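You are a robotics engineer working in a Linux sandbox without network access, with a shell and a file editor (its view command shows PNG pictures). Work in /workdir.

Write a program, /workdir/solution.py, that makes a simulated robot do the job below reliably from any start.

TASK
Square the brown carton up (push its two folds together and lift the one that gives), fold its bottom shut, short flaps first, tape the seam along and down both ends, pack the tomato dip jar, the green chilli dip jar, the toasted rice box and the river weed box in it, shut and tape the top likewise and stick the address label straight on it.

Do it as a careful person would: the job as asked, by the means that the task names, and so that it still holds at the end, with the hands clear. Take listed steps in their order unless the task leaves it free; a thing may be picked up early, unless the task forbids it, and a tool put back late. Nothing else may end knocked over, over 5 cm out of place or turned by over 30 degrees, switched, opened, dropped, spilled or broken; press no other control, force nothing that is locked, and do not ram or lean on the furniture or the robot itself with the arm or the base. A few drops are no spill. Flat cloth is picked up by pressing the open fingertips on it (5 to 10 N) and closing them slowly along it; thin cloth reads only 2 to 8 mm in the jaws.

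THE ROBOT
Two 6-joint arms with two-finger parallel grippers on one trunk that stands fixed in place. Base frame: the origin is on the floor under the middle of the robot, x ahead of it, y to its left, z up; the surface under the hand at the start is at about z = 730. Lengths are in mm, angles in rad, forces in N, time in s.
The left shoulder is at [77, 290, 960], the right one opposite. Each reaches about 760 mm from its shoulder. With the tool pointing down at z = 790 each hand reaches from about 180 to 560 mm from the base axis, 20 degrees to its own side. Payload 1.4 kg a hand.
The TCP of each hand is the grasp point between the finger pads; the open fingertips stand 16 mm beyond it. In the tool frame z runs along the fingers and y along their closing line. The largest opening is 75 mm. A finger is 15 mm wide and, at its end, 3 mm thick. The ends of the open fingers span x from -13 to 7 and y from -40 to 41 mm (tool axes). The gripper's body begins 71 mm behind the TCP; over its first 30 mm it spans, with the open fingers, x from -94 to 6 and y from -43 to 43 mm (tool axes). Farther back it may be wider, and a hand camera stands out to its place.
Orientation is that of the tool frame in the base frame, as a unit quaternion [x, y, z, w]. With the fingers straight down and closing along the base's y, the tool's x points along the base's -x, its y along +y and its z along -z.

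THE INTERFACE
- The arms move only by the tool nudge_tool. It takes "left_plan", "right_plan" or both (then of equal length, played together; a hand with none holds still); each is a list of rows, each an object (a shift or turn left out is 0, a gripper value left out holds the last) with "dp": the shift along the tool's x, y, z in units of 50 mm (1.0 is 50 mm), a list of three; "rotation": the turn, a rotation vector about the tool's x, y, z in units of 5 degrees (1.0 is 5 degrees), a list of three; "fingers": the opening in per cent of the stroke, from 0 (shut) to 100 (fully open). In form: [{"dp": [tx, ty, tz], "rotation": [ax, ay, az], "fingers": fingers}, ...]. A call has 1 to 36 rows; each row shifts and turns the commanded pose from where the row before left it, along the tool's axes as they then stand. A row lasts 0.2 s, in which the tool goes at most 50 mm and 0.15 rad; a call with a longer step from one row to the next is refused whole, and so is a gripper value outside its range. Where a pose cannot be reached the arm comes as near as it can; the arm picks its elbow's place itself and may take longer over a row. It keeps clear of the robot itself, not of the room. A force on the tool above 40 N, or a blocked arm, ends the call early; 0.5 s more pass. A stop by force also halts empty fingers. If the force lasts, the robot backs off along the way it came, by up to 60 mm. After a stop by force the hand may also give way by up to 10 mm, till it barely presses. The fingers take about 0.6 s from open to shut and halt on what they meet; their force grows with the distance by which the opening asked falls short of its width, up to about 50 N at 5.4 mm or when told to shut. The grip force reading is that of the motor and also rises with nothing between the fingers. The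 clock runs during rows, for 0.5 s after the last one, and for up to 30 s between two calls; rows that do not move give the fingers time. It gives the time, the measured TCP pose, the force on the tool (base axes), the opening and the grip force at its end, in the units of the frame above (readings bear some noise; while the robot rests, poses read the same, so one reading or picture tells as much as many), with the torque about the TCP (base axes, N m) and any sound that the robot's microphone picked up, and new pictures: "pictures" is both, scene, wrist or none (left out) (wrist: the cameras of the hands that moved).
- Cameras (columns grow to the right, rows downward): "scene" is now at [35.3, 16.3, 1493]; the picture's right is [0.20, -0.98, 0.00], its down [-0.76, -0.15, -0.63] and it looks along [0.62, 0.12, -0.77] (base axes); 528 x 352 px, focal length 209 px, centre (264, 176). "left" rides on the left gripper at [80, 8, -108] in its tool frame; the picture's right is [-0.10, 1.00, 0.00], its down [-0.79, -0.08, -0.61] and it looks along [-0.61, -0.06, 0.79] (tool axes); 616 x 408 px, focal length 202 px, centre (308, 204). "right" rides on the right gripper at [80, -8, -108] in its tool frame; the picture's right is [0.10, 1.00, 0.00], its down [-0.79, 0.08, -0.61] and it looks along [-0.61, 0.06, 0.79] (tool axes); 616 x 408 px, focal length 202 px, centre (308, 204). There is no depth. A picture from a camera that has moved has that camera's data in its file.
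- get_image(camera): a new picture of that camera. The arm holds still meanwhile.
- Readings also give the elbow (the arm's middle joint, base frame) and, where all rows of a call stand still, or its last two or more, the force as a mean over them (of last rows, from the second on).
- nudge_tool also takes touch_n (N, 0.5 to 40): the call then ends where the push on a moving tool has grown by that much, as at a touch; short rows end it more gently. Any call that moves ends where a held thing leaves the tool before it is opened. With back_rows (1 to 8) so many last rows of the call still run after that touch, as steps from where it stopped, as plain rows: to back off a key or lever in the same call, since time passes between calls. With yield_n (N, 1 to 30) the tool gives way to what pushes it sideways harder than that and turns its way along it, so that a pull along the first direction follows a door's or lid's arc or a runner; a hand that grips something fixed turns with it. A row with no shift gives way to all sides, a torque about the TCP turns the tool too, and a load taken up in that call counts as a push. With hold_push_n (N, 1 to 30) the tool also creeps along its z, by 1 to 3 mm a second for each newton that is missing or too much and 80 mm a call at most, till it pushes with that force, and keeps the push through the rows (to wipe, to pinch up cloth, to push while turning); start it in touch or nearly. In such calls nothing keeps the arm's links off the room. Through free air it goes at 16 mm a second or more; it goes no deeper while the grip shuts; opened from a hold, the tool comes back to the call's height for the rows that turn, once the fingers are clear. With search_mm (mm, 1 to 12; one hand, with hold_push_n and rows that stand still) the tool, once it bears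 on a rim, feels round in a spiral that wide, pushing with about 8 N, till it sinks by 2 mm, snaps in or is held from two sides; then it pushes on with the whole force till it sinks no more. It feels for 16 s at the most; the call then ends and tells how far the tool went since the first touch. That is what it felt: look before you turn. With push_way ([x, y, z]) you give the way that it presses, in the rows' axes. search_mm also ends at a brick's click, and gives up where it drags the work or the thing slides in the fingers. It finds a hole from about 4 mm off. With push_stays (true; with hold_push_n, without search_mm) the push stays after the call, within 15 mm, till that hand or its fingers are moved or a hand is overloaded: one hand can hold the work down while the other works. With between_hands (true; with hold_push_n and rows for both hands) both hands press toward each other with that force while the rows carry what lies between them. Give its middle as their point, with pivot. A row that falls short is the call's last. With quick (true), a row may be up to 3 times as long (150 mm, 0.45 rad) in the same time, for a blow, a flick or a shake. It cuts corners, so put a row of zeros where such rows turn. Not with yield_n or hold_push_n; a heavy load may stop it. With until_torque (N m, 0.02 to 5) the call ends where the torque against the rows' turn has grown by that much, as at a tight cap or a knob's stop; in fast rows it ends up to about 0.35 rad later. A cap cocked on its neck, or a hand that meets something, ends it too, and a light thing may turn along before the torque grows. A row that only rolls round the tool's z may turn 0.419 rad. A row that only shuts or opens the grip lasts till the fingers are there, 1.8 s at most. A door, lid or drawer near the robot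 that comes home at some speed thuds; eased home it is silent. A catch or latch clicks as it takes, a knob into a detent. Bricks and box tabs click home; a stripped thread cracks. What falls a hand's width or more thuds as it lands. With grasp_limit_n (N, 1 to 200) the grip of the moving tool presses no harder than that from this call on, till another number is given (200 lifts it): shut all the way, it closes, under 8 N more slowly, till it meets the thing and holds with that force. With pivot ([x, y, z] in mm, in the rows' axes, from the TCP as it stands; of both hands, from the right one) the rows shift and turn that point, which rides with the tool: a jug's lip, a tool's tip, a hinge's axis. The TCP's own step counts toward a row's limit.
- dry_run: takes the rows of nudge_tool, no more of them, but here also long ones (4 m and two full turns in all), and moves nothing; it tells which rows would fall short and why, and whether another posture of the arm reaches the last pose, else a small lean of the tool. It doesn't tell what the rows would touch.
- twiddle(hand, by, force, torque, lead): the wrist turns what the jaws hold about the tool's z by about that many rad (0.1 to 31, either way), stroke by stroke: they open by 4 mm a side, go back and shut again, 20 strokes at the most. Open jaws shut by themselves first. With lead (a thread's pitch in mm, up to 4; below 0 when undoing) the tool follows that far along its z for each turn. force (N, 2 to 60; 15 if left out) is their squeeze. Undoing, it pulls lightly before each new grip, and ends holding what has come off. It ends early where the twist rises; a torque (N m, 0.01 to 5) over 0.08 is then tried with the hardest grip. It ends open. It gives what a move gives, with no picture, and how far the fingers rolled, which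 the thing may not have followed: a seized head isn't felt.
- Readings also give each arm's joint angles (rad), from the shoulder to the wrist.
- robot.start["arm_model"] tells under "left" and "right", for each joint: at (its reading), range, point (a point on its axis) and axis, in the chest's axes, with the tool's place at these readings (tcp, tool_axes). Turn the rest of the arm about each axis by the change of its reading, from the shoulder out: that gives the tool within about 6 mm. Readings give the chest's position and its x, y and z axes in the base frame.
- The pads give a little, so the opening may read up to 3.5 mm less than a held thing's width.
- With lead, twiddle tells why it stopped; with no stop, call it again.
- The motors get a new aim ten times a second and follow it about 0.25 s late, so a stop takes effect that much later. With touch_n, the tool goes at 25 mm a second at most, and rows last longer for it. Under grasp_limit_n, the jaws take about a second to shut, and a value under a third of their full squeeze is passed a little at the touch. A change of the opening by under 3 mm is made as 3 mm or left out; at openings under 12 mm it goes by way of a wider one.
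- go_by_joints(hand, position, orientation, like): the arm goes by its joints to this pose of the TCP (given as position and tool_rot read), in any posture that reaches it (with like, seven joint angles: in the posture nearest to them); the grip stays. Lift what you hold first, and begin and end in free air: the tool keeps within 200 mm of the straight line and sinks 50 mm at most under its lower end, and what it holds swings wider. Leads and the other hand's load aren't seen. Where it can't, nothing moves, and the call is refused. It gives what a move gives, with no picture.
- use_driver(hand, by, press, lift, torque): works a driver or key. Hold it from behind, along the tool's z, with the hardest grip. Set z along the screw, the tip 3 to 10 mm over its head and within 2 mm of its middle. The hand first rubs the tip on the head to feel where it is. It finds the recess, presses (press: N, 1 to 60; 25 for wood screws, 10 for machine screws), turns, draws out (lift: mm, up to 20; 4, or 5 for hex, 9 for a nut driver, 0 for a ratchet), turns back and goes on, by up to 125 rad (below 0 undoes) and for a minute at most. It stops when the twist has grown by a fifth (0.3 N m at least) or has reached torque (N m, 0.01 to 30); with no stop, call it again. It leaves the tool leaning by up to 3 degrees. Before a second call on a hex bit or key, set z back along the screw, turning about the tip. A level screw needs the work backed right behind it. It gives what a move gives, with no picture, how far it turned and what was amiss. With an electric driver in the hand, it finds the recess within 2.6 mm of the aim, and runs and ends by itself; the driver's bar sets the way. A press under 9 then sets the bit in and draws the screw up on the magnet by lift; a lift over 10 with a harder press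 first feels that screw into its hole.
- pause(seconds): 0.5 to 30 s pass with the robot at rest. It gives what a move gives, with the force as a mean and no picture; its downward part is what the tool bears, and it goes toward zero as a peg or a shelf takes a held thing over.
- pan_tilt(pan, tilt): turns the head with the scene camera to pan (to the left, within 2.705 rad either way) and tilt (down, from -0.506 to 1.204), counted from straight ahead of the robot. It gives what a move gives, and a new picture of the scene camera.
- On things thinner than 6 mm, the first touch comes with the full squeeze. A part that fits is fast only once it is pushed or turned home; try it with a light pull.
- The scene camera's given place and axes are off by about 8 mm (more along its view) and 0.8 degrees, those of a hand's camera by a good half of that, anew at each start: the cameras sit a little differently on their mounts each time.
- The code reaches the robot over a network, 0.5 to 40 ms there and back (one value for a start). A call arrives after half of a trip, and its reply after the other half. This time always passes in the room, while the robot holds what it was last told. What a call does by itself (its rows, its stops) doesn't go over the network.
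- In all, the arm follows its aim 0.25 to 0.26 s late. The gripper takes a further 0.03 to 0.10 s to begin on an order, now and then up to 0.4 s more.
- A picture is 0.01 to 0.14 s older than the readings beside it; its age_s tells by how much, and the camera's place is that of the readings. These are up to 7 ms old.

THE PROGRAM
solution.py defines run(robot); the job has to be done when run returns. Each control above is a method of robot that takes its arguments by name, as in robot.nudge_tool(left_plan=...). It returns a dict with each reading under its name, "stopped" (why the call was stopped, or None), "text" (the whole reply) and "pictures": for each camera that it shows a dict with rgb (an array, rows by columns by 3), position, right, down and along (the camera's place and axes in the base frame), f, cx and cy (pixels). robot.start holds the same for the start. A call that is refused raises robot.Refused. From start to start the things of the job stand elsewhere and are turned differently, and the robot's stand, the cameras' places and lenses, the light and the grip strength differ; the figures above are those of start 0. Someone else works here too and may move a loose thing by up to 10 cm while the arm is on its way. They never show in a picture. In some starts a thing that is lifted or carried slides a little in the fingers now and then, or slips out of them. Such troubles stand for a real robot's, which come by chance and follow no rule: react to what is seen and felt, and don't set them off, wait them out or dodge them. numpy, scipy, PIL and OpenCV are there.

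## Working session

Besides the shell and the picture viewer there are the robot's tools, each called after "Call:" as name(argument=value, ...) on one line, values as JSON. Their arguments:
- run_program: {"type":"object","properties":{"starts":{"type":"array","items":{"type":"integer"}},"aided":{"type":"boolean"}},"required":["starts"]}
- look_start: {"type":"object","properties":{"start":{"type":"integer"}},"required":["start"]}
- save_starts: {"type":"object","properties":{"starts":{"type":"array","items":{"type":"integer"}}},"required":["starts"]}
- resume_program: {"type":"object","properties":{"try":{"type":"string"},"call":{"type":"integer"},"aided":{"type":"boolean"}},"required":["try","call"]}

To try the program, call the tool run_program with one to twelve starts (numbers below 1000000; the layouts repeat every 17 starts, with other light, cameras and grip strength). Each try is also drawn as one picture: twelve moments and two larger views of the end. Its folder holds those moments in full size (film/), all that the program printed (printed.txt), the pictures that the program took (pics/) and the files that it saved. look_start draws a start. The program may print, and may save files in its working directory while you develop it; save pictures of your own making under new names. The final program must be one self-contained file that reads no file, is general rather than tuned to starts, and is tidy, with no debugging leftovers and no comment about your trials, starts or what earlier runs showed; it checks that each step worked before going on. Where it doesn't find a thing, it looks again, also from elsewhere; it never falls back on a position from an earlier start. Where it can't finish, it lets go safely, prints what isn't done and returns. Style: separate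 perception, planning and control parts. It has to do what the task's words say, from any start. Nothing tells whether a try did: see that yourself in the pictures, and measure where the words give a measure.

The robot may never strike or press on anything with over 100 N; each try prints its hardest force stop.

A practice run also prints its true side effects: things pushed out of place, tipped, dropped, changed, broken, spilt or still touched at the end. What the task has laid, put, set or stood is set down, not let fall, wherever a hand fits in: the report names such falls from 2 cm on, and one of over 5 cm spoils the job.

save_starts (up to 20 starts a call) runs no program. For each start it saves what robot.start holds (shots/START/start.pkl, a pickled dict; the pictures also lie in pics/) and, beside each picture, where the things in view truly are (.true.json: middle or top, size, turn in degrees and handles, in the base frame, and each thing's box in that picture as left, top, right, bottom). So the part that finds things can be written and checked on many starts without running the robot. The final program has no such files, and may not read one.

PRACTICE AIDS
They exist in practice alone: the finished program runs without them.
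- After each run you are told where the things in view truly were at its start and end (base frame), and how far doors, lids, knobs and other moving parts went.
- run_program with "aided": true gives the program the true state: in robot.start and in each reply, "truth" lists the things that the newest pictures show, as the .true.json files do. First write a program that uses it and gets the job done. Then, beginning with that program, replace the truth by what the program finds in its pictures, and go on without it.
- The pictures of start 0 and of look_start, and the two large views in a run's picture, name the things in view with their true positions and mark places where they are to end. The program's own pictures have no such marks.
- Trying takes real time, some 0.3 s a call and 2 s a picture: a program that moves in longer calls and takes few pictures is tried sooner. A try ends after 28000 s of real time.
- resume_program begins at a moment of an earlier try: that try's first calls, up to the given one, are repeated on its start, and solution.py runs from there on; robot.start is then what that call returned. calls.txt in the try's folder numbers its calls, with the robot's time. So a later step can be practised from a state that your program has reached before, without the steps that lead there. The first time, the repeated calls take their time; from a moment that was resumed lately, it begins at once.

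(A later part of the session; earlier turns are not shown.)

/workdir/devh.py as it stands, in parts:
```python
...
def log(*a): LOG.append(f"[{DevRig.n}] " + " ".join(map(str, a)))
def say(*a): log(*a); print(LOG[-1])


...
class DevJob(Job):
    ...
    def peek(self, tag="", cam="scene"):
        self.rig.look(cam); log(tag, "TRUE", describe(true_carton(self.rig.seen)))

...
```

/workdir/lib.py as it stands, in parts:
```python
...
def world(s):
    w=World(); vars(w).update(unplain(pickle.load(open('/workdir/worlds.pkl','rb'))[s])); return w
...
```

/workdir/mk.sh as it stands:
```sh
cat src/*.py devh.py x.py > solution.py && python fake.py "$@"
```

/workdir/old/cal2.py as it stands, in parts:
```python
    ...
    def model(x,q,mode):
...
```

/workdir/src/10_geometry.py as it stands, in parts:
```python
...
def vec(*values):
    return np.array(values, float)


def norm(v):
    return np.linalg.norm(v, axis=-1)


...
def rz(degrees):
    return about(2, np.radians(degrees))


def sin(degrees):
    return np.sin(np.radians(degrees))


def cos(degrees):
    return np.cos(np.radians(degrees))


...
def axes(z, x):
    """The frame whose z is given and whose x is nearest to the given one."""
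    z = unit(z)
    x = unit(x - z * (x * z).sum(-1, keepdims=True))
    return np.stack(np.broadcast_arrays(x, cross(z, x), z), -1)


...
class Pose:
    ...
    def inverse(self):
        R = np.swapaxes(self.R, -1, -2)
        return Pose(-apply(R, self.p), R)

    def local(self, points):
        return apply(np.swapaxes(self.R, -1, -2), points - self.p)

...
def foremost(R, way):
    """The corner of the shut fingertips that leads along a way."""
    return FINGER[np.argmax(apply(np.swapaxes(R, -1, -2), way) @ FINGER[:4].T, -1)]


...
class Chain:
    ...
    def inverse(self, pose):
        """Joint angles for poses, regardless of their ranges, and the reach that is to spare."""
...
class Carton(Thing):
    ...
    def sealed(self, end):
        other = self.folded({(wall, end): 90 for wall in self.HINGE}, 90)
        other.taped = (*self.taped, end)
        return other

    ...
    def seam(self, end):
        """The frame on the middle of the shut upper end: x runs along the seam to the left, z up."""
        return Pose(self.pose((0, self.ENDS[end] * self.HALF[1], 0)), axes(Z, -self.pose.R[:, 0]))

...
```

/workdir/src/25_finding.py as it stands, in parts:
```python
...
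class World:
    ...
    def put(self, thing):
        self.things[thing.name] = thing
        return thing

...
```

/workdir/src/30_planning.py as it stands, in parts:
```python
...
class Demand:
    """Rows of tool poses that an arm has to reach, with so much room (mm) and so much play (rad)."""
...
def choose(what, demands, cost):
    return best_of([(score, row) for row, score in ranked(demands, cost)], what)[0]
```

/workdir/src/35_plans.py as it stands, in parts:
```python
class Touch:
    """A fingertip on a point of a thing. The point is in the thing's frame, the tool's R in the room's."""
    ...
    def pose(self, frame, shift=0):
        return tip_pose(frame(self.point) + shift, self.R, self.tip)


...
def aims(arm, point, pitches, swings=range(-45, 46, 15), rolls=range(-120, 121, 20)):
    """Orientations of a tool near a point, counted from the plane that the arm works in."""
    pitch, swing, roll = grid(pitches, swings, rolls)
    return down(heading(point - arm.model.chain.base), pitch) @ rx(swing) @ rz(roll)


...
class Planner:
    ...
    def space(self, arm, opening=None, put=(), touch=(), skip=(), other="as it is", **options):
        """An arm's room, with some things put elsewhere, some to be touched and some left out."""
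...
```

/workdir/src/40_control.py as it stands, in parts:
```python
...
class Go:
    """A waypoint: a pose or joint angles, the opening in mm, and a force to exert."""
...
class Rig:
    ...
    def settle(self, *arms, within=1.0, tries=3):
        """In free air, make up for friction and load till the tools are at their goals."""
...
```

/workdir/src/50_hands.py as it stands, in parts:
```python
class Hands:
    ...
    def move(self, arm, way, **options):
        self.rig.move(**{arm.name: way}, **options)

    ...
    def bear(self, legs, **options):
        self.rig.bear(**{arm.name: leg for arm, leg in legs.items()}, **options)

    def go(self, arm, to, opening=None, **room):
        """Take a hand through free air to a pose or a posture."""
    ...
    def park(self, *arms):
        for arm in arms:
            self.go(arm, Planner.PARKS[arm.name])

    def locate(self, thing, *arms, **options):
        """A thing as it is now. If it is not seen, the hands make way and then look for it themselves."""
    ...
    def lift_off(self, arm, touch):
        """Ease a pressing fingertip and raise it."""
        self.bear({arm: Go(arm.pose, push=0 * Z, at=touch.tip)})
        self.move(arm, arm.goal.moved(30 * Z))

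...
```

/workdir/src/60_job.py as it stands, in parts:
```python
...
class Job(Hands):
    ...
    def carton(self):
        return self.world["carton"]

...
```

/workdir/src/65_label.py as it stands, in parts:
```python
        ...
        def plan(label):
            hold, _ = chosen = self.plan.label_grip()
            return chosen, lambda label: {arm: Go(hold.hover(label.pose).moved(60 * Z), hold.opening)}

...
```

```bash
cd /workdir && grep -n "def slipperiness" -A8 src/*.py; grep -n "def foremost" -B1 -A10 src/10_geometry.py; grep -n "^FINGER" -A3 src/10_geometry.py; cat > x.py <<'E'
RESUME=('102_start*','taped2')
def main(j):
    j.park(j.right); L=j.left
    j.world.put(j.carton.sealed('top')); c=j.locate(j.carton); seam=c.seam('top')
    for lean,roll,op,along in ((45,0,24,55),(55,0,24,55),(50,0,24,55),(40,0,24,55),(35,0,24,55),(30,0,24,70),(24,0,24,80),(45,0,56,55),(45,8,24,55),(45,0,0,55),(45,0,24,55)):
        R=seam.R@axes(vec(-sin(lean),0,-cos(lean)),X)@rz(roll)
        t=Touch(vec(along,0,0),R,vec(6.5,0,16))
        if L.model.inverse(t.pose(seam))[1]<0.02: log('unreach',lean); continue
        j.go(L,t.pose(seam,25*Z),op); j.rig.settle(L,within=2,tries=1)
        j.move(L,t.pose(seam),speed=50)
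        j.bear({L:Go(push=-9.5*Z,at=t.tip)}); a=seam.local(L.pose(t.tip)); z=seam.R.T@L.pose.R[:,2]
        j.bear({L:Go(push=-9.5*Z-4.5*seam.R[:,0],at=t.tip)}); j.move(L,Go(),rest=3); b=seam.local(L.pose(t.tip)); z2=seam.R.T@L.pose.R[:,2]
        say('lean',lean,roll,op,'at',a,'slip',b-a,'true lean %.0f %.0f'%(np.degrees(np.arctan2(-z[0],-z[2])),np.degrees(np.arctan2(-z2[0],-z2[2]))),'F',seam.R.T@L.force)
        j.lift_off(L,t)
    j.peek()
E
./mk.sh 2>&1 | tail -3
```

```text
src/35_plans.py:35:def slipperiness(R, way):
src/35_plans.py-36-    """A cost for pushing along a way with the fingers' smooth back edge."""
src/35_plans.py-37-    return 4 * np.maximum(0, -0.05 - apply(np.swapaxes(R, -1, -2), way)[..., 0])
src/35_plans.py-38-
src/35_plans.py-39-
src/35_plans.py-40-def slide(start, goal, part, haste=1.0):
src/35_plans.py-41-    """Poses part of the way along the table from a start to goals. Haste lets the shift outrun the turn."""
src/35_plans.py-42-    turn = wrap(heading(goal.R[..., 0]) - heading(start.R[:, 0]))
src/35_plans.py-43-    return Pose(start.p + (goal.p - start.p) * np.minimum(1, part * haste)[..., None], rz(part * turn) @ start.R)
183-
184:def foremost(R, way):
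185-    """The corner of the shut fingertips that leads along a way."""
186-    return FINGER[np.argmax(apply(np.swapaxes(R, -1, -2), way) @ FINGER[:4].T, -1)]
187-
188-
189-def tip_pose(point, R, tip=FINGERTIP):
190-    """The tool pose that puts a point of the tool at a place."""
191-    return Pose(point - apply(R, tip), R)
192-
193-
194-class Chain:
171:FINGERTIP = vec(0, 0, 16)
172-
173-
174-def finger_outline():
--
181:FINGER = finger_outline()
182-
183-
184-def foremost(R, way):
5 1s ok calls 1139
```

Call:
resume_program(try="102_start5", call=955, aided=true)

```text
start 5: the program ran to its end; ended at 1331 s after 199 calls; force stops 0; side effects: none; picture: runs/106_start5/film.png
truly, at the start (base frame, mm): brown carton middle [442.0, -131.0, 732.0], turned -83.0 degrees; tomato dip jar middle [474.0, 133.0, 763.0], turned -75.0 degrees; brown carton inside top [400.0, -136.0, 808.0], turned -83.0 degrees; green chilli dip jar middle [381.0, 132.0, 763.0], turned -157.0 degrees; toasted rice box middle [627.0, 25.0, 750.0], turned 73.0 degrees; river weed box middle [582.0, 121.0, 747.0], turned -123.0 degrees; address label middle [736.0, 132.0, 805.0], turned -97.0 degrees; brown carton left bottom flap middle [356.0, -112.0, 738.0], turned to 0.0 degrees (shut 90.0, open 0.0); brown carton front bottom flap middle [356.0, -142.0, 732.0], turned to 0.0 degrees (shut 90.0, open 0.0); brown carton left wall middle [438.0, -101.0, 738.0], turned to 2.0 degrees (shut 90.0, open 0.0); brown carton back bottom flap middle [376.0, -291.0, 741.0], turned to 0.0 degrees (shut 90.0, open 0.0); black die middle [516.0, 440.0, 742.0], turned -90.0 degrees; brass die middle [516.0, 360.0, 742.0], turned -90.0 degrees; brown carton back wall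 middle [461.0, -280.0, 741.0], turned to 178.0 degrees (shut 90.0, open 0.0); brown carton left top flap middle [520.0, -91.0, 738.0], turned to 0.0 degrees (shut 90.0, open 0.0); brown carton front top flap middle [528.0, -120.0, 732.0], turned to 0.0 degrees (shut 90.0, open 0.0)
truly, at the end (base frame, mm): brown carton middle [558.0, -112.0, 780.0], turned -51.0 degrees; address label middle [736.0, 132.0, 805.0], turned -97.0 degrees; brown carton left top flap middle [457.0, -108.0, 824.0], turned to 89.8 degrees (shut 90.0, open 0.0); brown carton front top flap middle [528.0, -136.0, 828.0], turned to 90.0 degrees (shut 90.0, open 0.0); brown carton back top flap middle [471.0, -188.0, 828.0], turned to 90.1 degrees (shut 90.0, open 0.0); brown carton left wall middle [432.0, -79.0, 780.0], turned to 88.5 degrees (shut 90.0, open 0.0); brown carton back wall middle [441.0, -212.0, 780.0], turned to 91.5 degrees (shut 90.0, open 0.0); brown carton front bottom flap middle [528.0, -136.0, 732.0], turned to 90.0 degrees (shut 90.0, open 0.0); red tape gun middle [575.0, -451.0, 759.0], turned 46.0 degrees; label feeder middle [761.0, 128.0, 767.0], turned -97.0 degrees; copper die middle [516.0, 280.0, 742.0], turned -90.0 degrees; hand wheel middle [611.0, 280.0, 737.0], turned -90.0 degrees; carton leaflet middle [897.0, -211.0, 863.0], turned -89.0 degrees
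truly, parts that move: brown carton left bottom flap turns from 90 (shut) to 0 (open) degrees: 0 at the start, 0 to 0 on the way, 0 at the end; brown carton front bottom flap turns from 90 (shut) to 0 (open) degrees: 0 at the start, 0 to 90 on the way, 90 at the end; brown carton left wall turns from 90 (shut) to 0 (open) degrees: 2 at the start, 2 to 88.6 on the way, 88.5 at the end; brown carton back bottom flap turns from 90 (shut) to 0 (open) degrees: 0 at the start, 0 to 90 on the way, 90 at the end; brown carton back wall turns from 90 (shut) to 0 (open) degrees: 178 at the start, 91.4 to 178 on the way, 91.5 at the end; brown carton left top flap turns from 90 (shut) to 0 (open) degrees: 0 at the start, 0 to 89.9 on the way, 89.8 at the end; brown carton front top flap turns from 90 (shut) to 0 (open) degrees: 0 at the start, 0 to 90.2 on the way, 90 at the end; brown carton right wall turns from 90 (shut) to 0 (open) degrees: 88.6 at the start, 88.5 to 88.6 on the way, 88.5 at the end
[970] lean 45 0 24 at [51.2  0.4  5.7] slip [ 3.1  2.3 -3.6] true lean 46 45 F [ 5.8  0.5 10. ]
[990] lean 55 0 24 at [53.8 -0.8  6.4] slip [-3.   0.2 -2.5] true lean 56 56 F [0.5 0.8 6.9]
[1012] lean 50 0 24 at [50.5  0.   6.1] slip [-4.9  0.1 -3. ] true lean 51 52 F [ 0.5 -0.3  6.9]
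[1030] lean 40 0 24 at [53.   1.1  4.2] slip [ 2.8  1.4 -2.5] true lean 40 40 F [ 4.5  0.1 10.5]
[1048] lean 35 0 24 at [53.2  2.2  4.7] slip [ 2.8 -0.1 -2.9] true lean 36 35 F [ 4.1 -0.7 12.3]
[1063] lean 30 0 24 at [69.4  0.   3.1] slip [ 2.1  2.1 -1.4] true lean 30 30 F [3.3 0.2 9.9]
[1075] lean 24 0 24 at [80.1  1.   3.3] slip [ 3.2  0.7 -2. ] true lean 24 23 F [ 5.7 -0.5 11. ]
[1094] lean 45 0 56 at [52.9  1.8  5. ] slip [ 3.4  1.  -3.2] true lean 46 45 F [4.6 0.4 8.6]
[1112] lean 45 8 24 at [52.3 -0.8  6.3] slip [ 2.4  1.3 -2.5] true lean 46 46 F [ 5.  -0.8 10.8]
[1130] lean 45 0 0 at [50.2 -0.7  5.5] slip [ 2.8  2.4 -3. ] true lean 46 45 F [5.3 0.4 9.6]
[1149] lean 45 0 24 at [55.3  1.4  4.9] slip [ 2.7  0.1 -2.6] true lean 45 45 F [ 5.  -0.   7.7]
calls 1154
```

```bash
cd /workdir && grep -n "def aims" -A12 src/*.py; awk '/plan steadying/{f=1} f{n++} n>52 && n<100{print}' runs/097_start5/log.txt | cut -c1-200 | sed 's/  */ /g' | grep -v "heard" | awk 'NR%2==0'; grep "TRUE" runs/097_start5/log.txt | sed 's/.*TRUE//' | tail -3; grep -n "slipperiness" src/*.py | cut -c1-210; sed -n 174,181p src/10_geometry.py
```

```text
src/35_plans.py:29:def aims(arm, point, pitches, swings=range(-45, 46, 15), rolls=range(-120, 121, 20)):
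src/35_plans.py-30-    """Orientations of a tool near a point, counted from the plane that the arm works in."""
src/35_plans.py-31-    pitch, swing, roll = grid(pitches, swings, rolls)
src/35_plans.py-32-    return down(heading(point - arm.model.chain.base), pitch) @ rx(swing) @ rz(roll)
src/35_plans.py-33-
src/35_plans.py-34-
src/35_plans.py-35-def slipperiness(R, way):
src/35_plans.py-36-    """A cost for pushing along a way with the fingers' smooth back edge."""
src/35_plans.py-37-    return 4 * np.maximum(0, -0.05 - apply(np.swapaxes(R, -1, -2), way)[..., 0])
src/35_plans.py-38-
src/35_plans.py-39-
src/35_plans.py-40-def slide(start, goal, part, haste=1.0):
src/35_plans.py-41-    """Poses part of the way along the table from a start to goals. Haste lets the shift outrun the turn."""
[415] roller [16. -3. 15.] goal [20. 0. 12.]
[416] roller [58. -1. 15.] goal [58. 0. 12.]
[417] roller [94. 2. 15.] goal [95. 0. 12.]
[419] R [ 364. 40. 1055.] lag[ 0. 4. -5.] w21.8
[420] R [ 330. 83. 1022.] lag[ 0. 5. -4.] w21.8
[421] R [320. 97. 954.] lag[ 0. 5. -5.] w21.8
[422] after TRUE carton [ 507. -155. 854.] yaw -52 Y[ -0. 0. -100.] sh 90 Fb=90 Bb=90 Lb=90
[423] L [ 477. -112. 933.] lag[2. 0. 0.] w0.0
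[425] L [ 481. -110. 907.] lag[-1. -2. 1.] p[-0. -0. -2.] F[0. 0. 2.] w0.0
[426] roller [119. 5. -11.] goal [120. 0. -14.]
[428] L [ 480. -110. 908.] lag[-0. -2. 0.] p[-1. 1. -4.] F[-0. -0. 5.] w0.0 R [322. 93. 953.] lag[-0. 6. -4.] p[ 1. -1. -0.] F[-1. 1. -4.] w21.8
[430] L [ 476. -110. 910.] lag[ 4. -2. -2.] p[-1. 2. -6.] F[ 1. -1. 8.] w0.0 R [322. 94. 951.] lag[-0. 5. -1.] p[ 2. -2. -0.] F[-1. 2. -3.] w21.8
[432] L [ 471. -109. 912.] lag[ 8. -3. -3.] p[-2. 3. -8.] F[ 0. -1. 10.] w0.0 R [322. 94. 952.] lag[ 0. 5. -3.] p[ 3. -4. -0.] F[-2. 4. -3.] w21.8
[433] roller [117. 6. -13.] goal [121. -0. -14.]
[434] roller [110. 12. -33.] goal [121. 0. -38.]
[435] roller [111. 14. -56.] goal [121. 0. -62.]
[437] L [ 470. -109. 909.] lag[10. -3. -1.] p[-1. 2. -6.] F[-2. 1. 6.] w0.0 R [329. 80. 926.] lag[-1. 11. 1.] p[ 2. -2. -1.] F[-0. 2. -3.] w21.8
[439] L [ 478. -110. 908.] lag[ 1. -2. 0.] p[ 0. 0. -2.] F[-4. 2. 0.] w0.0 R [328. 85. 929.] lag[ 0. 6. -2.] w21.8
[440] after TRUE carton [ 512. -162. 854.] yaw -52 Y[ 0. -0. -100.] sh 90 Fb=90 Bb=90 Lb=90
[442] L [ 479. -108. 931.] lag[-0. -1. 7.] w0.0
[445] R [ 363. 42. 1000.] lag[ 1. 4. -1.] w21.8
 carton [ 512. -162.  854.] yaw -52 Y[   0.    0. -100.] sh 90 Fb=90 Bb=90 Lb=90
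 [([572.0, -454.0, 759.0], 40.0, 0)]
 None
src/35_plans.py:35:def slipperiness(R, way):
src/35_plans.py:89:        cost = 0.8 * (1 + R[:, 2, 2]) + slipperiness(R, -Z)
src/37_taping.py:93:        row = choose("steady the carton", demands, -aside / 200 + strain / 4 + 3 * np.maximum(0, strain - 1) + slipperiness(R, -Z))
def finger_outline():
    """Points on the four long edges of the shut fingers, in the tool's frame; the tip's corners first."""
    z, back, side = grid(range(16, -40, -2), (0, 1), (1, -1))
    x = np.where(back, np.interp(-z, (-16, 0, 20, 35, 45), (-13, -22, -42, -62, -94)), 6.5)
    return np.column_stack([x, side * np.interp(-z, (-16, 20, 55), (3, 10, 25)), z])


FINGER = finger_outline()
```

```bash
cd /workdir && cat > x.py <<'E'
RESUME=('102_start*','taped2')
def main(j):
    j.park(j.left); A=j.right
    j.world.put(j.carton.sealed('top')); c=j.locate(j.carton); seam=c.seam('top')
    for tilt,az in ((30,90),(40,90),(50,90),(60,90),(70,90),(50,45),(58,45),(66,45),(10,180),(20,180),(28,180),(30,135),(40,135),(50,135),(50,110),(60,70),(70,70)):
        d=vec(sin(tilt)*cos(az),sin(tilt)*sin(az),cos(tilt)); p=seam((0,30,0))
        R=aims(A,p,range(-15,71,5),range(-60,61,5),range(-115,116,5)); D=-R[:,2,:]; D[:,1]=abs(D[:,1]); R=R[norm(D-d)<0.035]
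        t=Touch(np.tile(vec(0,30,0),(len(R),1)),R,foremost(R,-Z))
        try: row=choose('x',[Demand(j.plan.space(A,0,touch=[c]),[t.pose(seam,25*Z),t.pose(seam)],3,0.1)],0)
        except Exception as e: say('none',tilt,az,len(R)); continue
        t=Touch(t.point[row],R[row],t.tip[row])
        j.go(A,t.pose(seam,25*Z),0); j.rig.settle(A,within=2,tries=1)
        j.move(A,t.pose(seam),speed=50)
        j.bear({A:Go(push=-8*Z,at=t.tip)}); a=seam.local(A.pose(t.tip)); f=A.force
        j.bear({A:Go(push=-8*Z-3.5*seam.R[:,0],at=t.tip)}); b=seam.local(A.pose(t.tip)); d=-A.pose.R[2]
        say(tilt,az,'slip',b-a,'tx,ty',np.degrees(np.arctan2(d[:2],d[2])).round(),'dF',(seam.R.T@(A.force-f)).round())
        j.lift_off(A,t)
E
./mk.sh 2>&1 | tail -3; grep none /tmp/fk/log5.txt
```

```text
5 1s ok calls 1099
```

Call:
resume_program(try="102_start5", call=955, aided=true)

```text
start 5: the program ran to its end; ended at 1314 s after 161 calls; force stops 0; side effects: none; picture: runs/107_start5/film.png
truly, at the start (base frame, mm): brown carton middle [442.0, -131.0, 732.0], turned -83.0 degrees; tomato dip jar middle [474.0, 133.0, 763.0], turned -75.0 degrees; brown carton inside top [400.0, -136.0, 808.0], turned -83.0 degrees; green chilli dip jar middle [381.0, 132.0, 763.0], turned -157.0 degrees; toasted rice box middle [627.0, 25.0, 750.0], turned 73.0 degrees; river weed box middle [582.0, 121.0, 747.0], turned -123.0 degrees; address label middle [736.0, 132.0, 805.0], turned -97.0 degrees; brown carton left bottom flap middle [356.0, -112.0, 738.0], turned to 0.0 degrees (shut 90.0, open 0.0); brown carton front bottom flap middle [356.0, -142.0, 732.0], turned to 0.0 degrees (shut 90.0, open 0.0); brown carton left wall middle [438.0, -101.0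, 738.0], turned to 2.0 degrees (shut 90.0, open 0.0); brown carton back bottom flap middle [376.0, -291.0, 741.0], turned to 0.0 degrees (shut 90.0, open 0.0); black die middle [516.0, 440.0, 742.0], turned -90.0 degrees; brass die middle [516.0, 360.0, 742.0], turned -90.0 degrees; brown carton back wall middle [461.0, -280.0, 741.0], turned to 178.0 degrees (shut 90.0, open 0.0); brown carton left top flap middle [520.0, -91.0, 738.0], turned to 0.0 degrees (shut 90.0, open 0.0); brown carton front top flap middle [528.0, -120.0, 732.0], turned to 0.0 degrees (shut 90.0, open 0.0)
truly, at the end (base frame, mm): brown carton middle [557.0, -111.0, 780.0], turned -51.0 degrees; address label middle [736.0, 132.0, 805.0], turned -97.0 degrees; brown carton back top flap middle [470.0, -187.0, 828.0], turned to 90.0 degrees (shut 90.0, open 0.0); brown carton front top flap middle [527.0, -135.0, 828.0], turned to 90.0 degrees (shut 90.0, open 0.0); brown carton back wall middle [440.0, -211.0, 780.0], turned to 91.5 degrees (shut 90.0, open 0.0); brown carton left top flap middle [456.0, -107.0, 824.0], turned to 89.7 degrees (shut 90.0, open 0.0); brown carton right wall middle [566.0, -244.0, 780.0], turned to 88.5 degrees (shut 90.0, open 0.0); brown carton back bottom flap middle [470.0, -187.0, 732.0], turned to 90.0 degrees (shut 90.0, open 0.0); brown carton left wall middle [431.0, -79.0, 780.0], turned to 88.5 degrees (shut 90.0, open 0.0); brown carton front bottom flap middle [527.0, -135.0, 732.0], turned to 90.0 degrees (shut 90.0, open 0.0); red tape gun middle [575.0, -451.0, 759.0], turned 46.0 degrees; black die middle [516.0, 440.0, 742.0], turned -90.0 degrees; brass die middle [516.0, 360.0, 742.0], turned -90.0 degrees; copper die middle [516.0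, 280.0, 742.0], turned -90.0 degrees; carton leaflet middle [897.0, -211.0, 863.0], turned -89.0 degrees; label feeder middle [761.0, 128.0, 767.0], turned -97.0 degrees
truly, parts that move: brown carton left bottom flap turns from 90 (shut) to 0 (open) degrees: 0 at the start, 0 to 0 on the way, 0 at the end; brown carton front bottom flap turns from 90 (shut) to 0 (open) degrees: 0 at the start, 0 to 90 on the way, 90 at the end; brown carton left wall turns from 90 (shut) to 0 (open) degrees: 2 at the start, 2 to 88.6 on the way, 88.5 at the end; brown carton back bottom flap turns from 90 (shut) to 0 (open) degrees: 0 at the start, 0 to 90 on the way, 90 at the end; brown carton back wall turns from 90 (shut) to 0 (open) degrees: 178 at the start, 91.4 to 178 on the way, 91.5 at the end; brown carton left top flap turns from 90 (shut) to 0 (open) degrees: 0 at the start, 0 to 89.9 on the way, 89.7 at the end; brown carton front top flap turns from 90 (shut) to 0 (open) degrees: 0 at the start, 0 to 90.2 on the way, 90 at the end; brown carton right wall turns from 90 (shut) to 0 (open) degrees: 88.6 at the start, 88.5 to 88.6 on the way, 88.5 at the end
[962] 30 90 slip [-1.1  2.1  0.5] tx,ty [ -0. -31.] dF [ 4. -0.  0.]
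[972] 40 90 slip [-0.8  1.8  0.5] tx,ty [ -1. -40.] dF [ 3. -2.  0.]
[981] 50 90 slip [0.2 1.2 0.9] tx,ty [  2. -50.] dF [ 4. -0. -1.]
[991] 60 90 slip [0.4 1.  0.7] tx,ty [ -1. -58.] dF [-2. -2. -1.]
[1000] 70 90 slip [-1.   1.4  0. ] tx,ty [  3. -71.] dF [4. 4. 3.]
[1008] 50 45 slip [-5.   1.   0.3] tx,ty [ 40. -38.] dF [3. 1. 0.]
[1017] 58 45 slip [-1.3  1.6  1.1] tx,ty [ 48. -48.] dF [-0. -0.  1.]
[1026] 66 45 slip [-0.5  1.6  0.4] tx,ty [ 57. -58.] dF [ 0. -2. -0.]
[1034] 10 180 slip [-1.   1.9  1.2] tx,ty [-11.  -1.] dF [ 4.  3. -2.]
[1043] 20 180 slip [ 1.5  2.2 -0.5] tx,ty [-20.  -1.] dF [ 7.  4. -2.]
[1052] 28 180 slip [0.8 1.4 1.2] tx,ty [-27.  -1.] dF [ 2. -1.  1.]
[1061] 30 135 slip [-0.4  0.8  1. ] tx,ty [-23.  23.] dF [-0. -3.  1.]
[1070] 40 135 slip [-0.3  1.6  1. ] tx,ty [-30. -32.] dF [4. 0. 0.]
[1081] 50 135 slip [-14.8   1.2   0.1] tx,ty [-36. -40.] dF [ 0. -0. -1.]
[1091] 50 110 slip [-2.2  1.   1.5] tx,ty [-22. -48.] dF [ 0. -2. -1.]
[1101] 60 70 slip [1.1 1.6 0.2] tx,ty [ 29. -57.] dF [9. 2. 1.]
[1112] 70 70 slip [0.7 0.9 1.2] tx,ty [ 41. -68.] dF [ 5. -0. -1.]
calls 1116
```

```bash
cd /workdir
sed -n 60,200p src/35_plans.py
```

```text
        left_out = [*skip, *[thing.name for thing in touch]]
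        return Space(arm.model, arm.opening if opening is None else opening,
                     [solid for name, thing in things.items() if name not in left_out for solid in thing.solids()],
                     [solid for thing in touch for solid in thing.solids()],
                     self.other(arm).balls() if isinstance(other, str) else other, arm.held, **options)

    def lookouts(self, arm, point, count, distances, room, side=None):
        """Postures from which a hand's camera sees a point, if need be from one side, as unlike each other as can be."""
        random, n = np.random.default_rng(0), 1500 + 400 * count
        slant = np.column_stack([random.uniform(-1.3, 0.4, n), random.uniform(-1.3, 1.3, n), np.ones(n)])
        slant = slant if side is None else side + Z + random.uniform(-0.8, 0.8, (n, 1)) * cross(side, Z)
        eye = point + unit(slant) * random.uniform(*distances, (n, 1))
        R = axes(point - eye, vec(1, 0.01, 0.02)) @ rz(random.uniform(0, 360, n)) @ rx(-random.uniform(10, 28, n))
        R = R if side is None else R @ ry(random.uniform(-30, 30, n))
        demand = Demand(self.space(arm), [Pose(eye, R) * arm.model.mount().inverse()], room, 0.15)
        q = demand.q[demand.merits() >= 1, 0]
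        if not len(q):
            raise Trouble("no place to look from was found")
        weights = vec(1.5, 1.5, 1.5, 1, 1, 0.6)
        picks = [np.argmin(norm((q - (arm.q_goal if count == 1 else q.mean(0))) * weights))]
        while len(picks) < count:
            picks.append(np.argmax(norm((q[:, None] - q[picks]) * weights).min(1)))
        return list(q[picks])

    def press(self, arm, point, frames, space):
        """A shut fingertip that presses down on a point of a thing, in each of the thing's frames."""
        R = aims(arm, frames[0](point), range(0, 81, 10))
        touch = Touch(point, R, foremost(R, -Z))
        poses = [touch.pose(frames[0], 30 * Z)] + [touch.pose(frame) for frame in frames]
        cost = 0.8 * (1 + R[:, 2, 2]) + slipperiness(R, -Z)
        return [(Touch(point, R[row], touch.tip[row]), score) for row, score in ranked([Demand(space, poses, 10)], cost)]

    # ---------------------------------------------------------------- places for the carton

    def work_place(self):
        """Where the carton stands for the work: x runs along it to the right, y away from the robot."""
        x, y, yaw = grid(range(400, 580, 10), range(-260, -80, 10), (-46, -52, -58))
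        places = on_table(x, y, yaw)[:, None]
        foot = places(np.column_stack(grid((-108, 0, 108), (-78, 78), (20,))))
        sweep = places(np.column_stack(grid((-128, 0, 128), (-90, 40, 160), (20,))))
        fixed = self.world.solids("table", "carton", *[good.name for good in GOODS])
        cost = np.hypot(x - 480, y + 160) + np.abs(yaw + 52) * 2
        cost += 4 * np.maximum(0, 15 - self.world.table.inset(foot).min(1))
        cost += 2 * np.maximum(0, 25 - distance(fixed, sweep).min(1))
        return places[np.argmin(cost), 0]

    @staticmethod
    def place_of(carton):
        return on_table(*carton.pose.p[:2], heading(carton.pose.R[:, 0]))

    def work_room(self, place):
        """The room that goods have to leave free for the standing carton, and for taking up the gun."""
        return [block((-128, 128), (-100, 170), (0, 200)).placed(place),
                block((-230, 130), (-150, 130), (0, 200)).placed(self.world["tape gun"].pose)]

    @staticmethod
    def flat_frame(carton_pose):
        """The frame on the table under the flat carton's middle."""
        return carton_pose.moved(75 * carton_pose.R[..., 0] + (TABLE - carton_pose.p[..., 2:]) * Z)

    FOLD_HEIGHTS = {-1: 3.0, 1: 9.0}
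    FOLD_WAYS = {-1: ((-192, 30), (-192, 3), (-180, 3), (-205, 25), (-280, 100)),
                 1: ((192, 30), (192, 9), (135, 110), (10, 150), (10, 60))}

    @staticmethod
    def fold_tool(frame, side, pitch, x, z, height=None):
        """A waypoint with a fingertip's corner before the left (-1) or the right (1) fold.

        The hand leans, and is so far open that the corner is at that height while the other finger is on the table."""
        R = rx(pitch) @ rz(-6 * side) @ axes(vec(-side * sin(24), 0, -cos(24)), -Y)
        opening = np.max((height or Planner.FOLD_HEIGHTS[side]) / np.abs(R[..., 2, 1])) - 6
        opening *= opening > 3
        corner = vec(6.5, side * (opening / 2 + 3), 16)
        return Go(frame * tip_pose(vec(x, -10, z), R, corner), opening, at=corner)

    def squaring_room(self):
        """The room that the carton and the hands need while it is squared, in the flat frame."""
        legs = [self.fold_tool(Pose(), side, pitch, *place)
                for side, way in self.FOLD_WAYS.items() for place in way for pitch in (0, 8)]
        balls = np.vstack([Cloud(hand_balls(leg.opening) + (0, 0, 0, 10)).placed(leg.to).balls for leg in legs])
        return [block((-188, 188), (-131, 131), (0, 200)), block((-250, 0), (-131, 131), (60, 200)),
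                Cloud(balls[balls[:, 2] - balls[:, 3] < 80])]

    @staticmethod
    def swept_room(start, goal, haste):
        """The room that the flat carton sweeps on its way."""
        return [block((-188, 188), (-131, 131), (0, 200)).placed(slide(start, goal, np.array(part), haste))
                for part in np.linspace(0.1, 1, 10)]

    def fold_demands(self, frames, pitches, skip):
        return [Demand(self.space(arm, 8 + 8 * side, touch=[World.TOP], skip=skip, other=None, free_balls=FINGER_BALLS),
                       [self.fold_tool(frames, side, pitch, *place).to for place in self.FOLD_WAYS[side]], 10, 0.15)
                for arm, side, pitch in zip((self.left, self.right), (-1, 1), pitches)]

    @staticmethod
    def flap_room(frame):
        """How much farther from the robot the carton lies than a hand needs to get at its near flaps."""
        return frame.p[..., 0] - 402 - 1.5 * (heading(frame.R[..., 0]) + 90)

    def fold_pitches(self, frame):
        """How far each hand pitches forward to square the carton where it lies, or None if it cannot."""
        pitch_left, pitch_right = grid((0, 8, 16), (0, 8, 16))
        demands = self.fold_demands(frame, (pitch_left, pitch_right), ["carton"])
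        if self.flap_room(frame) > 0 and self.world.table.inset(frame(vec((-200, -30, 0), (200, -30, 0)))).min() > 0:
            for row, score in ranked(demands, (pitch_left + pitch_right) / 100):
                if score > 0.25:
                    return pitch_left[row], pitch_right[row]
        return None

    def squaring_place(self):
        """The flat frame at which to square the carton, and the haste of the way there."""
        carton, goods = self.world["carton"], self.world.goods()
        start = self.flat_frame(carton.pose)
        x, y, yaw, haste, pitch = grid(range(380, 541, 15), range(-280, -59, 15), range(-111, -68, 7), (1, 3), (0, 8))
        goals = on_table(x, y, yaw)
        outline = start.local(carton.pose(carton.outline()))
        fixed = self.world.solids("table", "carton", *[good.name for good in goods])
        rooms = self.squaring_room()
        room, gaps = np.full(len(x), 50.0), [good.gap(rooms, goals.inverse() * good.pose) for good in goods]
        for part in np.linspace(0.125, 1, 8):
            frames = slide(start, goals, part, haste)
            room = np.minimum(room, distance(fixed, frames[:, None](outline)).min(1) - min(15, 100 * part - 15))
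            gaps = [np.minimum(gap, good.gap(rooms[:1], frames.inverse() * good.pose)) for gap, good in zip(gaps, goods)]
        inset = self.world.table.inset(goals[:, None](vec((-200, -50, 0), (200, -50, 0)))).min(1)
        length, angle = start.gap(goals)
        cost = length / 600 + angle / 4 + pitch / 60 + np.abs(yaw + 90) / 200 + haste / 100
        cost += np.maximum(0, -room) / 10 + np.maximum(0, 20 - inset) / 25
        cost += sum(0.3 * (gap < 0) + np.clip(8 - gap, 0, 8) / 80 for gap in gaps)
        demands = self.fold_demands(goals, (pitch, 0 * pitch), ["carton", *[good.name for good in goods]])
        for demand in demands:
            demand.room = 18
        row = choose("square the carton", demands, np.where(self.flap_room(goals) > 6, cost, np.inf))
        return goals[row], haste[row]

    def carton_drag(self, start, goal):
        """A fingertip of each hand on the flat carton, to drag it from one flat frame to another."""
        frames = [slide(start, goal, np.array(part)) for part in (0, 0.5, 1)]
        carton, best = self.world["carton"], []
        points = np.column_stack(grid(range(-140, 141, 35), (-80, -40, 0, 40, 80), (8,)))
        places = np.array([frame(points) for frame in frames])
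        points, places = (array[..., self.world.table.inset(places).min(0) > 20, :] for array in (points, places))
```

```bash
cd /workdir && sed -n 1,28p src/35_plans.py; sed -n 44,60p src/35_plans.py; sed -n 200,382p src/35_plans.py; grep -n "class Demand" -A75 src/30_planning.py
```

```text
class Touch:
    """A fingertip on a point of a thing. The point is in the thing's frame, the tool's R in the room's."""

    def __init__(self, point, R, tip):
        self.point, self.R, self.tip = point, R, tip

    def pose(self, frame, shift=0):
        return tip_pose(frame(self.point) + shift, self.R, self.tip)


class Hold:
    """A grip on a thing: the tool's pose in the thing's frame, and the opening and the length of the way in."""

    def __init__(self, arm, pose, opening, way_in):
        self.arm, self.pose, self.opening, self.way_in = arm, pose, opening, way_in

    def hover(self, frame):
        return (frame * self.pose).backed(self.way_in)

    def settled(self, part):
        """The grip after the thing has turned some part of the way to lie flush between the pads."""
        closing = self.pose.R[:, 1]
        turn = cross(closing, unit(closing * (1, 1, 0)))
        return Pose(self.pose.p, exp_rot(part * turn) @ self.pose.R)




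class Planner:
    """Chooses places for things, and ways for the hands that are within reach and free."""
    FAR_ROOM = block((545, 900), (-700, -10), (TABLE, TABLE + 200))
    PARKS = {"left": Pose((230, 430, 1000), down(20, 20)), "right": Pose((130, -560, 1000), down(-70, 20))}

    def __init__(self, world, left, right):
        self.world, self.left, self.right = world, left, right

    def other(self, arm):
        return self.left if arm is self.right else self.right

    def space(self, arm, opening=None, put=(), touch=(), skip=(), other="as it is", **options):
        """An arm's room, with some things put elsewhere, some to be touched and some left out."""
        things = {**self.world.things, **{thing.name: thing for thing in put}}
        left_out = [*skip, *[thing.name for thing in touch]]
        points, places = (array[..., self.world.table.inset(places).min(0) > 20, :] for array in (points, places))
        first, second = (index.astype(int) for index in grid(range(len(points)), range(len(points))))
        reach = [norm((places - arm.model.chain.base)[..., :2]).max(0) for arm in (self.left, self.right)]
        cost = np.abs(norm(points[first] - points[second]) - 190) + 0.5 * norm(points[first] + points[second])
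        cost += 0.5 * np.maximum(0, reach[0][first] - 480) + 0.5 * np.maximum(0, reach[1][second] - 480)
        cost += np.maximum(0, 140 - (places[:, first, 1] - places[:, second, 1]).min(0))
        for i in np.argsort(cost)[:6]:
            room = {"touch": [World.TOP], "skip": [carton.name], "free_balls": FINGER_BALLS}
            for right, merit in self.press(self.right, points[second[i]], frames, self.space(self.right, 0, other=None, **room)):
                balls = self.right.balls([right.pose(frame) for frame in frames[:1] + frames], 0)
                for left, score in self.press(self.left, points[first[i]], frames, self.space(self.left, 0, other=balls, **room)):
                    best.append((min(merit, score) - cost[i] / 300, {self.left: left, self.right: right}))
        return best_of(best, "drag the carton")[0]

    # ---------------------------------------------------------------- holding the carton by a flap

    @staticmethod
    def flap_grips(along, slant, flip, depth=53.0):
        """Tool poses in a flap's frame, with the fingers astride it and pointing at its hinge but for a slant."""
        return Pose(np.stack(np.broadcast_arrays(along, depth, 0.0), -1), rz(slant) @ axes(-Y, X) @ rz(flip))

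    @staticmethod
    def upending(carton, goal, part):
        """The carton on its way from lying to standing, with its lowest edge just clear of the table."""
        pose = carton.pose.towards(goal, part)
        ends = [carton.HALF[1] if carton.flaps["front", end] > 45 else 123.5 for end in Carton.ENDS]
        lowest = pose(np.column_stack(grid((-108, 108), (-ends[0], ends[1]), (-78, 78))))[:, 2].min()
        return pose.moved((TABLE + min(25, 100 * part) - lowest) * Z)

    def stopovers(self, place):
        """The work place, and then other free places for the standing carton, the nearest first."""
        x, y, yaw = grid(range(-80, 41, 40), range(-60, 61, 40), (0, 25, 50))
        places = Pose(place.p + np.column_stack([x, y, 0 * x]), rz(yaw) @ place.R)
        foot = places[:, None](np.column_stack(grid((-108, -54, 0, 54, 108), (-78, 0, 78), (20,))))
        room = np.minimum(distance(self.world.solids("table", "carton"), foot) - 10, self.world.table.inset(foot) - 5).min(1)
        order = np.argsort(np.hypot(x, y) + 2 * yaw)
        return [place] + [places[i] for i in order if room[i] > 0]

    def upend(self, end, place):
        """How a hand takes the lying carton by its upper long flap to stand it with that end up.

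        Returns the wall, the hold in the flap's frame, the flap's bend at the start, and the goal."""
        carton, options = self.world["carton"], []
        wall = max(("front", "back"), key=lambda name: carton.flap(name, end, 0).p[2])
        along, slant, flip, bend = grid(range(-45, 46, 15), range(-70, 71, 10), (0, 180), (-12, -20, -28, -35))
        bend, grips = np.minimum(bend, carton.flaps[wall, end]), self.flap_grips(along, slant, flip)
        entry = Pose((carton.flap(wall, end) * grips).p, (carton.flap(wall, end, bend) * grips).R)
        for arm in (self.left, self.right):
            demand = Demand(self.space(arm, 70, other=None), [entry.backed(back) for back in (55, 25, 0)], 8, 0.15)
            found = ranked([demand], -bend / 150 + np.abs(along) / 300 + np.abs(slant) / 500, 120)
            rows, merit = np.array([row for row, _ in found], int), np.array([score for _, score in found])
            for k, stop in enumerate(self.stopovers(place)[:24] * bool(found)):
                goal = carton.standing(stop, end)
                way = [carton.at(self.upending(carton, goal, part)).flap(wall, end, bend[rows] * max(0, 1 - 3 * part))
                       * grips[rows] for part in (0, 0.17, 0.33, 0.67, 1)]
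                final = carton.at(goal).flap(wall, end, 0) * grips[rows]
                demand = Demand(self.space(arm, 26, skip=[carton.name], other=None), way + [final, final.backed(60)], 12, 0.15)
                options += [(score - 0.3 * (k > 0) - k / 200, Hold(arm, grips[rows[i]], 70, 55), bend[rows[i]], goal)
                            for i, score in ranked([demand], -merit)]
        return (wall, *best_of(options, "stand the carton up"))

    PINCH, PINCH_AT = 5.0, vec(0, -21, -38)
    TIPPING = ((0, 0, 0), (20, 5, 0), (39, 10, 0), (50, 0, 10), (50, 25, 0), (58, 55, 0), (66, 80, 0), (78, 95, 0), (90, 100, -3))

    def tipping(self, carton):
        """The poses through which the upturned carton goes from standing to lying on its far wall.

        It turns between two fingertips: first by its weight, as it is lifted, and then on its far edge, as it is lowered.
        A step is its angle, the fingertips' way from the robot, and its height over the table."""
        angle, away, height = vec(*self.TIPPING).T
        R, place = carton.pose.R @ rx(-angle), self.place_of(carton)
        depth = apply(R, self.PINCH_AT - (0, 123.5, Carton.HALF[2]))[:, 2]
        axis = carton.pose(self.PINCH_AT) * (1, 1, 0) + np.outer(away, place.R[:, 1]) + np.outer(TABLE + depth + height, Z)
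        return Pose(axis, R) * Pose(-self.PINCH_AT)

    def pinch(self):
        """A fingertip of each hand on an end wall of the upturned carton."""
        carton, touches = self.world["carton"], {}
        frames = self.tipping(carton)
        for arm, side in ((self.right, 1), (self.left, -1)):
            point, way = self.PINCH_AT + side * Carton.HALF[0] * X, -side * carton.pose.R[:, 0]
            R = aims(arm, carton.pose(point), range(0, 81, 8), range(-48, 49, 8), range(-120, 121, 10))
            R = R[apply(np.swapaxes(R, 1, 2), way)[:, 0] > 0.08]
            touch = Touch(point, R, foremost(R, way))
            demands = [Demand(self.space(arm, 0, touch=[carton.at(frames[i])], other=None),
                              [touch.pose(frames[i], -back * way) for back in backs], 8, 0.2)
                       for i, backs in ((0, (35, 0)), (2, (0,)), (3, (0,)), (6, (0,)), (-1, (0, 35)))]
            leading = [arm.model.leading(touch.pose(frames[i]), self.PINCH * way, touch.tip) for i in (0, 3, -1)]
            demands.append(Demand(Space(arm.model, 0, []), leading, 5, 0.08))
            row = choose("pinch the carton", demands, leading[0].gap(touch.pose(frames[0]))[0] / 200 - R[:, :, 2] @ way / 3)
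            touches[arm] = Touch(point, R[row], touch.tip[row])
        return touches

    def shift(self, end, goal):
        """The wall and the hold by which to carry the standing carton by an upper flap to a goal."""
        carton, options = self.world["carton"], []
        along, slant, flip = grid((-30, 0, 30), range(-70, 71, 10), (0, 180))
        grips = self.flap_grips(along, slant, flip)
        for wall in Carton.HINGE:
            way = [carton.at(carton.pose.towards(goal, part)).flap(wall, end) * grips for part in (0, 0.5, 1)]
            for arm in (self.left, self.right) * bool(abs(carton.flaps[wall, end]) < 25):
                demands = [Demand(self.space(arm, 40, other=None), [way[0].backed(55), way[0]], 8),
                           Demand(self.space(arm, 40, skip=[carton.name], other=None),
                                  [pose.moved(20 * Z) for pose in way] + [way[-1].backed(55)])]
                options += [(score - 0.1 * (wall in ("left", "right")), wall, Hold(arm, grips[row], 40, 55))
                            for row, score in ranked(demands, np.abs(along) / 200 + np.abs(slant) / 500)]
        return best_of(options, "carry the carton")

    # ---------------------------------------------------------------- the goods

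    @staticmethod
    def good_grips(good):
        """Tool poses in a good's frame, and what each costs."""
        height = 2 * good.shape[0].half[2]
        if isinstance(good, Jar):
            yaw, pitch, along, lean = grid(range(0, 360, 15), (-30, -20, -10, 0, 15, 30, 45, 55, 62), (0,), (0,))
        else:
            yaw, pitch, along, lean = grid((90, 270), (-30, -20, -10, 0, 15, 30, 40, 48, 55), (-24, -12, 0, 12, 24),
                                           (-24, -12, 0, 12, 24))
        place = np.stack([0 * yaw, along, height - 4 + 0 * yaw], -1)
        return Pose(place, ry(lean) @ down(yaw, pitch)), np.abs(pitch) / 150 + np.abs(along) / 120 + np.abs(lean) / 30

    @staticmethod
    def openings(good):
        """The openings with which a hand may come at a good, each with its cost."""
        return (75, 0), (2 * good.shape[0].half[0] + 14, 0.1)

    def pick_demand(self, good, arm, poses, opening):
        space = self.space(arm, opening, touch=[World.TOP], skip=[good.name], other=None)
        return Demand(space, [poses.backed(70), poses.backed(35), poses, poses.moved(30 * Z)], 10, 0.2)

    def picks(self, good, arm, count):
        """The best few holds of a hand on a good, each with its score."""
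        grips, cost = self.good_grips(good)
        poses, found = good.pose * grips, []
        for opening, penalty in self.openings(good):
            lowest = poses.p[:, 2] + 16 * poses.R[:, 2, 2] - opening / 2 * np.abs(poses.R[:, 2, 1]) - TABLE
            found += [(Hold(arm, grips[row], opening, 70), score) for row, score in
                      ranked([self.pick_demand(good, arm, poses, opening)], np.where(lowest > 3, cost + penalty, np.inf), count)]
        return sorted(found, key=lambda pair: -pair[1])[:count]

    def free_spots(self, good, rooms, better_not):
        """Poses on the table for a good, clear of all else and of some rooms, and what each costs."""
        table = self.world.table
        x, y, turn = grid(np.arange(34 - table.half[0], 120, 15), np.arange(table.half[1] - 34, -table.half[1], -15),
                          range(-90, 91, 30))
        spots = Pose(table.pose(np.column_stack([x, y, 0 * x])), rz(turn) @ good.pose.R)
        gap = np.minimum(good.gap(self.world.solids("table", good.name), spots) - 8, good.gap(rooms, spots) - 4)
        keep = (gap > 0) & (table.inset(spots[:, None](good.shape[0].vertices())).min(1) > 8)
        spots, gap = spots[keep], gap[keep]
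        cost = norm(spots.p - good.pose.p) / 800 + np.maximum(0, 15 - gap) / 60 + np.abs(turn[keep]) / 900
        return spots, cost + 0.8 * (good.gap(better_not, spots) < 4)

    def move_away(self, good, rooms, better_not=()):
        """A hold on a good and a pose for it outside some rooms, or None if no hand can take it there."""
        return self.carry(good, *self.free_spots(good, rooms, better_not))

    def carry(self, good, spots, costs):
        """The best hold on a good and the best of some poses to take it to, or None."""
        best = []
        for arm in (self.left, self.right):
            for hold, merit in self.picks(good, arm, 5):
                poses = spots * hold.settled(0.5)
                space = self.space(arm, min(hold.opening, 64), touch=[World.TOP], skip=[good.name], other=None)
                demand = Demand(space, [poses.moved(30 * Z), poses, poses.backed(60)], 12, 0.3)
                best += [(score + merit, hold, spots[row]) for row, score in ranked([demand], costs)]
        return max(best, key=lambda option: option[0])[1:] if best else None

    def pull(self, packet):
        """A hand, its fingertip on a box that is too far away to be gripped, and the pose to drag the box to."""
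        dx, dy = grid(range(-120, 121, 20), range(-120, 121, 20))
        shifts, solids, options = np.column_stack([dx, dy, 0 * dx]), self.world.solids("table", packet.name), []
        gap = np.min([packet.gap(solids, packet.pose.moved(part * shifts)) - 12 * part for part in (0.25, 0.5, 0.75, 1)], 0)
        shifts = shifts[(gap > min(0, packet.gap(solids)) - 3) & (np.hypot(dx, dy) > 30)
                        & (self.world.table.inset(packet.pose.p + shifts) > 50)]
        for arm in (self.left, self.right):
            reach = norm((packet.pose.p + shifts - arm.model.chain.base)[:, :2])
            for i in np.argsort(reach)[:4]:
                point = packet.pose.local(packet.pose.p - 6 * unit(shifts[i])) + 2 * packet.shape[0].half[2] * Z
                goal, space = packet.pose.moved(shifts[i]), self.space(arm, 0, touch=[packet], other=None)
                options += [(score - reach[i] / 100, arm, touch, goal)
                            for touch, score in self.press(arm, point, [packet.pose, goal], space)]
        return best_of(options, f"reach the {packet.name}")
160:class Demand:
161-    """Rows of tool poses that an arm has to reach, with so much room (mm) and so much play (rad)."""
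162-
163-    def __init__(self, space, poses, room=15.0, play=0.25):
164-        self.space, self.room = space, room
165-        self.q, margin = space.model.inverse(Pose.stack(poses, 1))
166-        self.suppleness = np.minimum(margin.min(1) / play, 1)
167-        self.suppleness[np.abs(np.diff(self.q, axis=1)).max((1, 2), initial=0) > 2.0] = -1
168-
169-    def roominess(self, rows):
170-        return self.space.clearance(self.q[rows]).min(1) / self.room
171-
172-    def merits(self):
173-        """How well each row is met: 1 at best, and not above 0 if it is not."""
174-        merit, reached = self.suppleness.copy(), np.nonzero(self.suppleness > 0)[0]
175-        for rows in np.split(reached, range(0, len(reached), 200))[1:]:
176-            merit[rows] = np.minimum(merit[rows], self.roominess(rows))
177-        return merit
178-
179-
180-def ranked(demands, cost, count=1):
181-    """The best few rows that meet all demands, each with its score: 1 at best, less its cost."""
182-    merit = np.min([demand.suppleness for demand in demands], 0)
183-    cost = np.broadcast_to(cost, merit.shape)
184-    order = np.nonzero((merit > 0) & np.isfinite(cost))[0]
185-    order, best = order[np.argsort((cost - merit)[order], kind="stable")], []
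186-    for first in range(0, len(order), 60):
187-        rows = order[first:first + 60]
188-        if len(best) == count and (merit - cost)[rows[0]] <= best[-1][1]:
189-            break
190-        for demand in demands:
191-            if len(rows):
192-                merit[rows] = np.minimum(merit[rows], demand.roominess(rows))
193-                rows = rows[merit[rows] > 0]
194-        best = sorted(best + list(zip(rows, (merit - cost)[rows])), key=lambda pair: -pair[1])[:count]
195-    return best
196-
197-
198-def best_of(options, what):
199-    """The rest of the option whose first item, its score, is the highest."""
200-    if not options:
201-        raise Trouble(f"no way was found to {what}")
202-    return max(options, key=lambda option: option[0])[1:]
203-
204-
205-def choose(what, demands, cost):
206-    return best_of([(score, row) for row, score in ranked(demands, cost)], what)[0]
```

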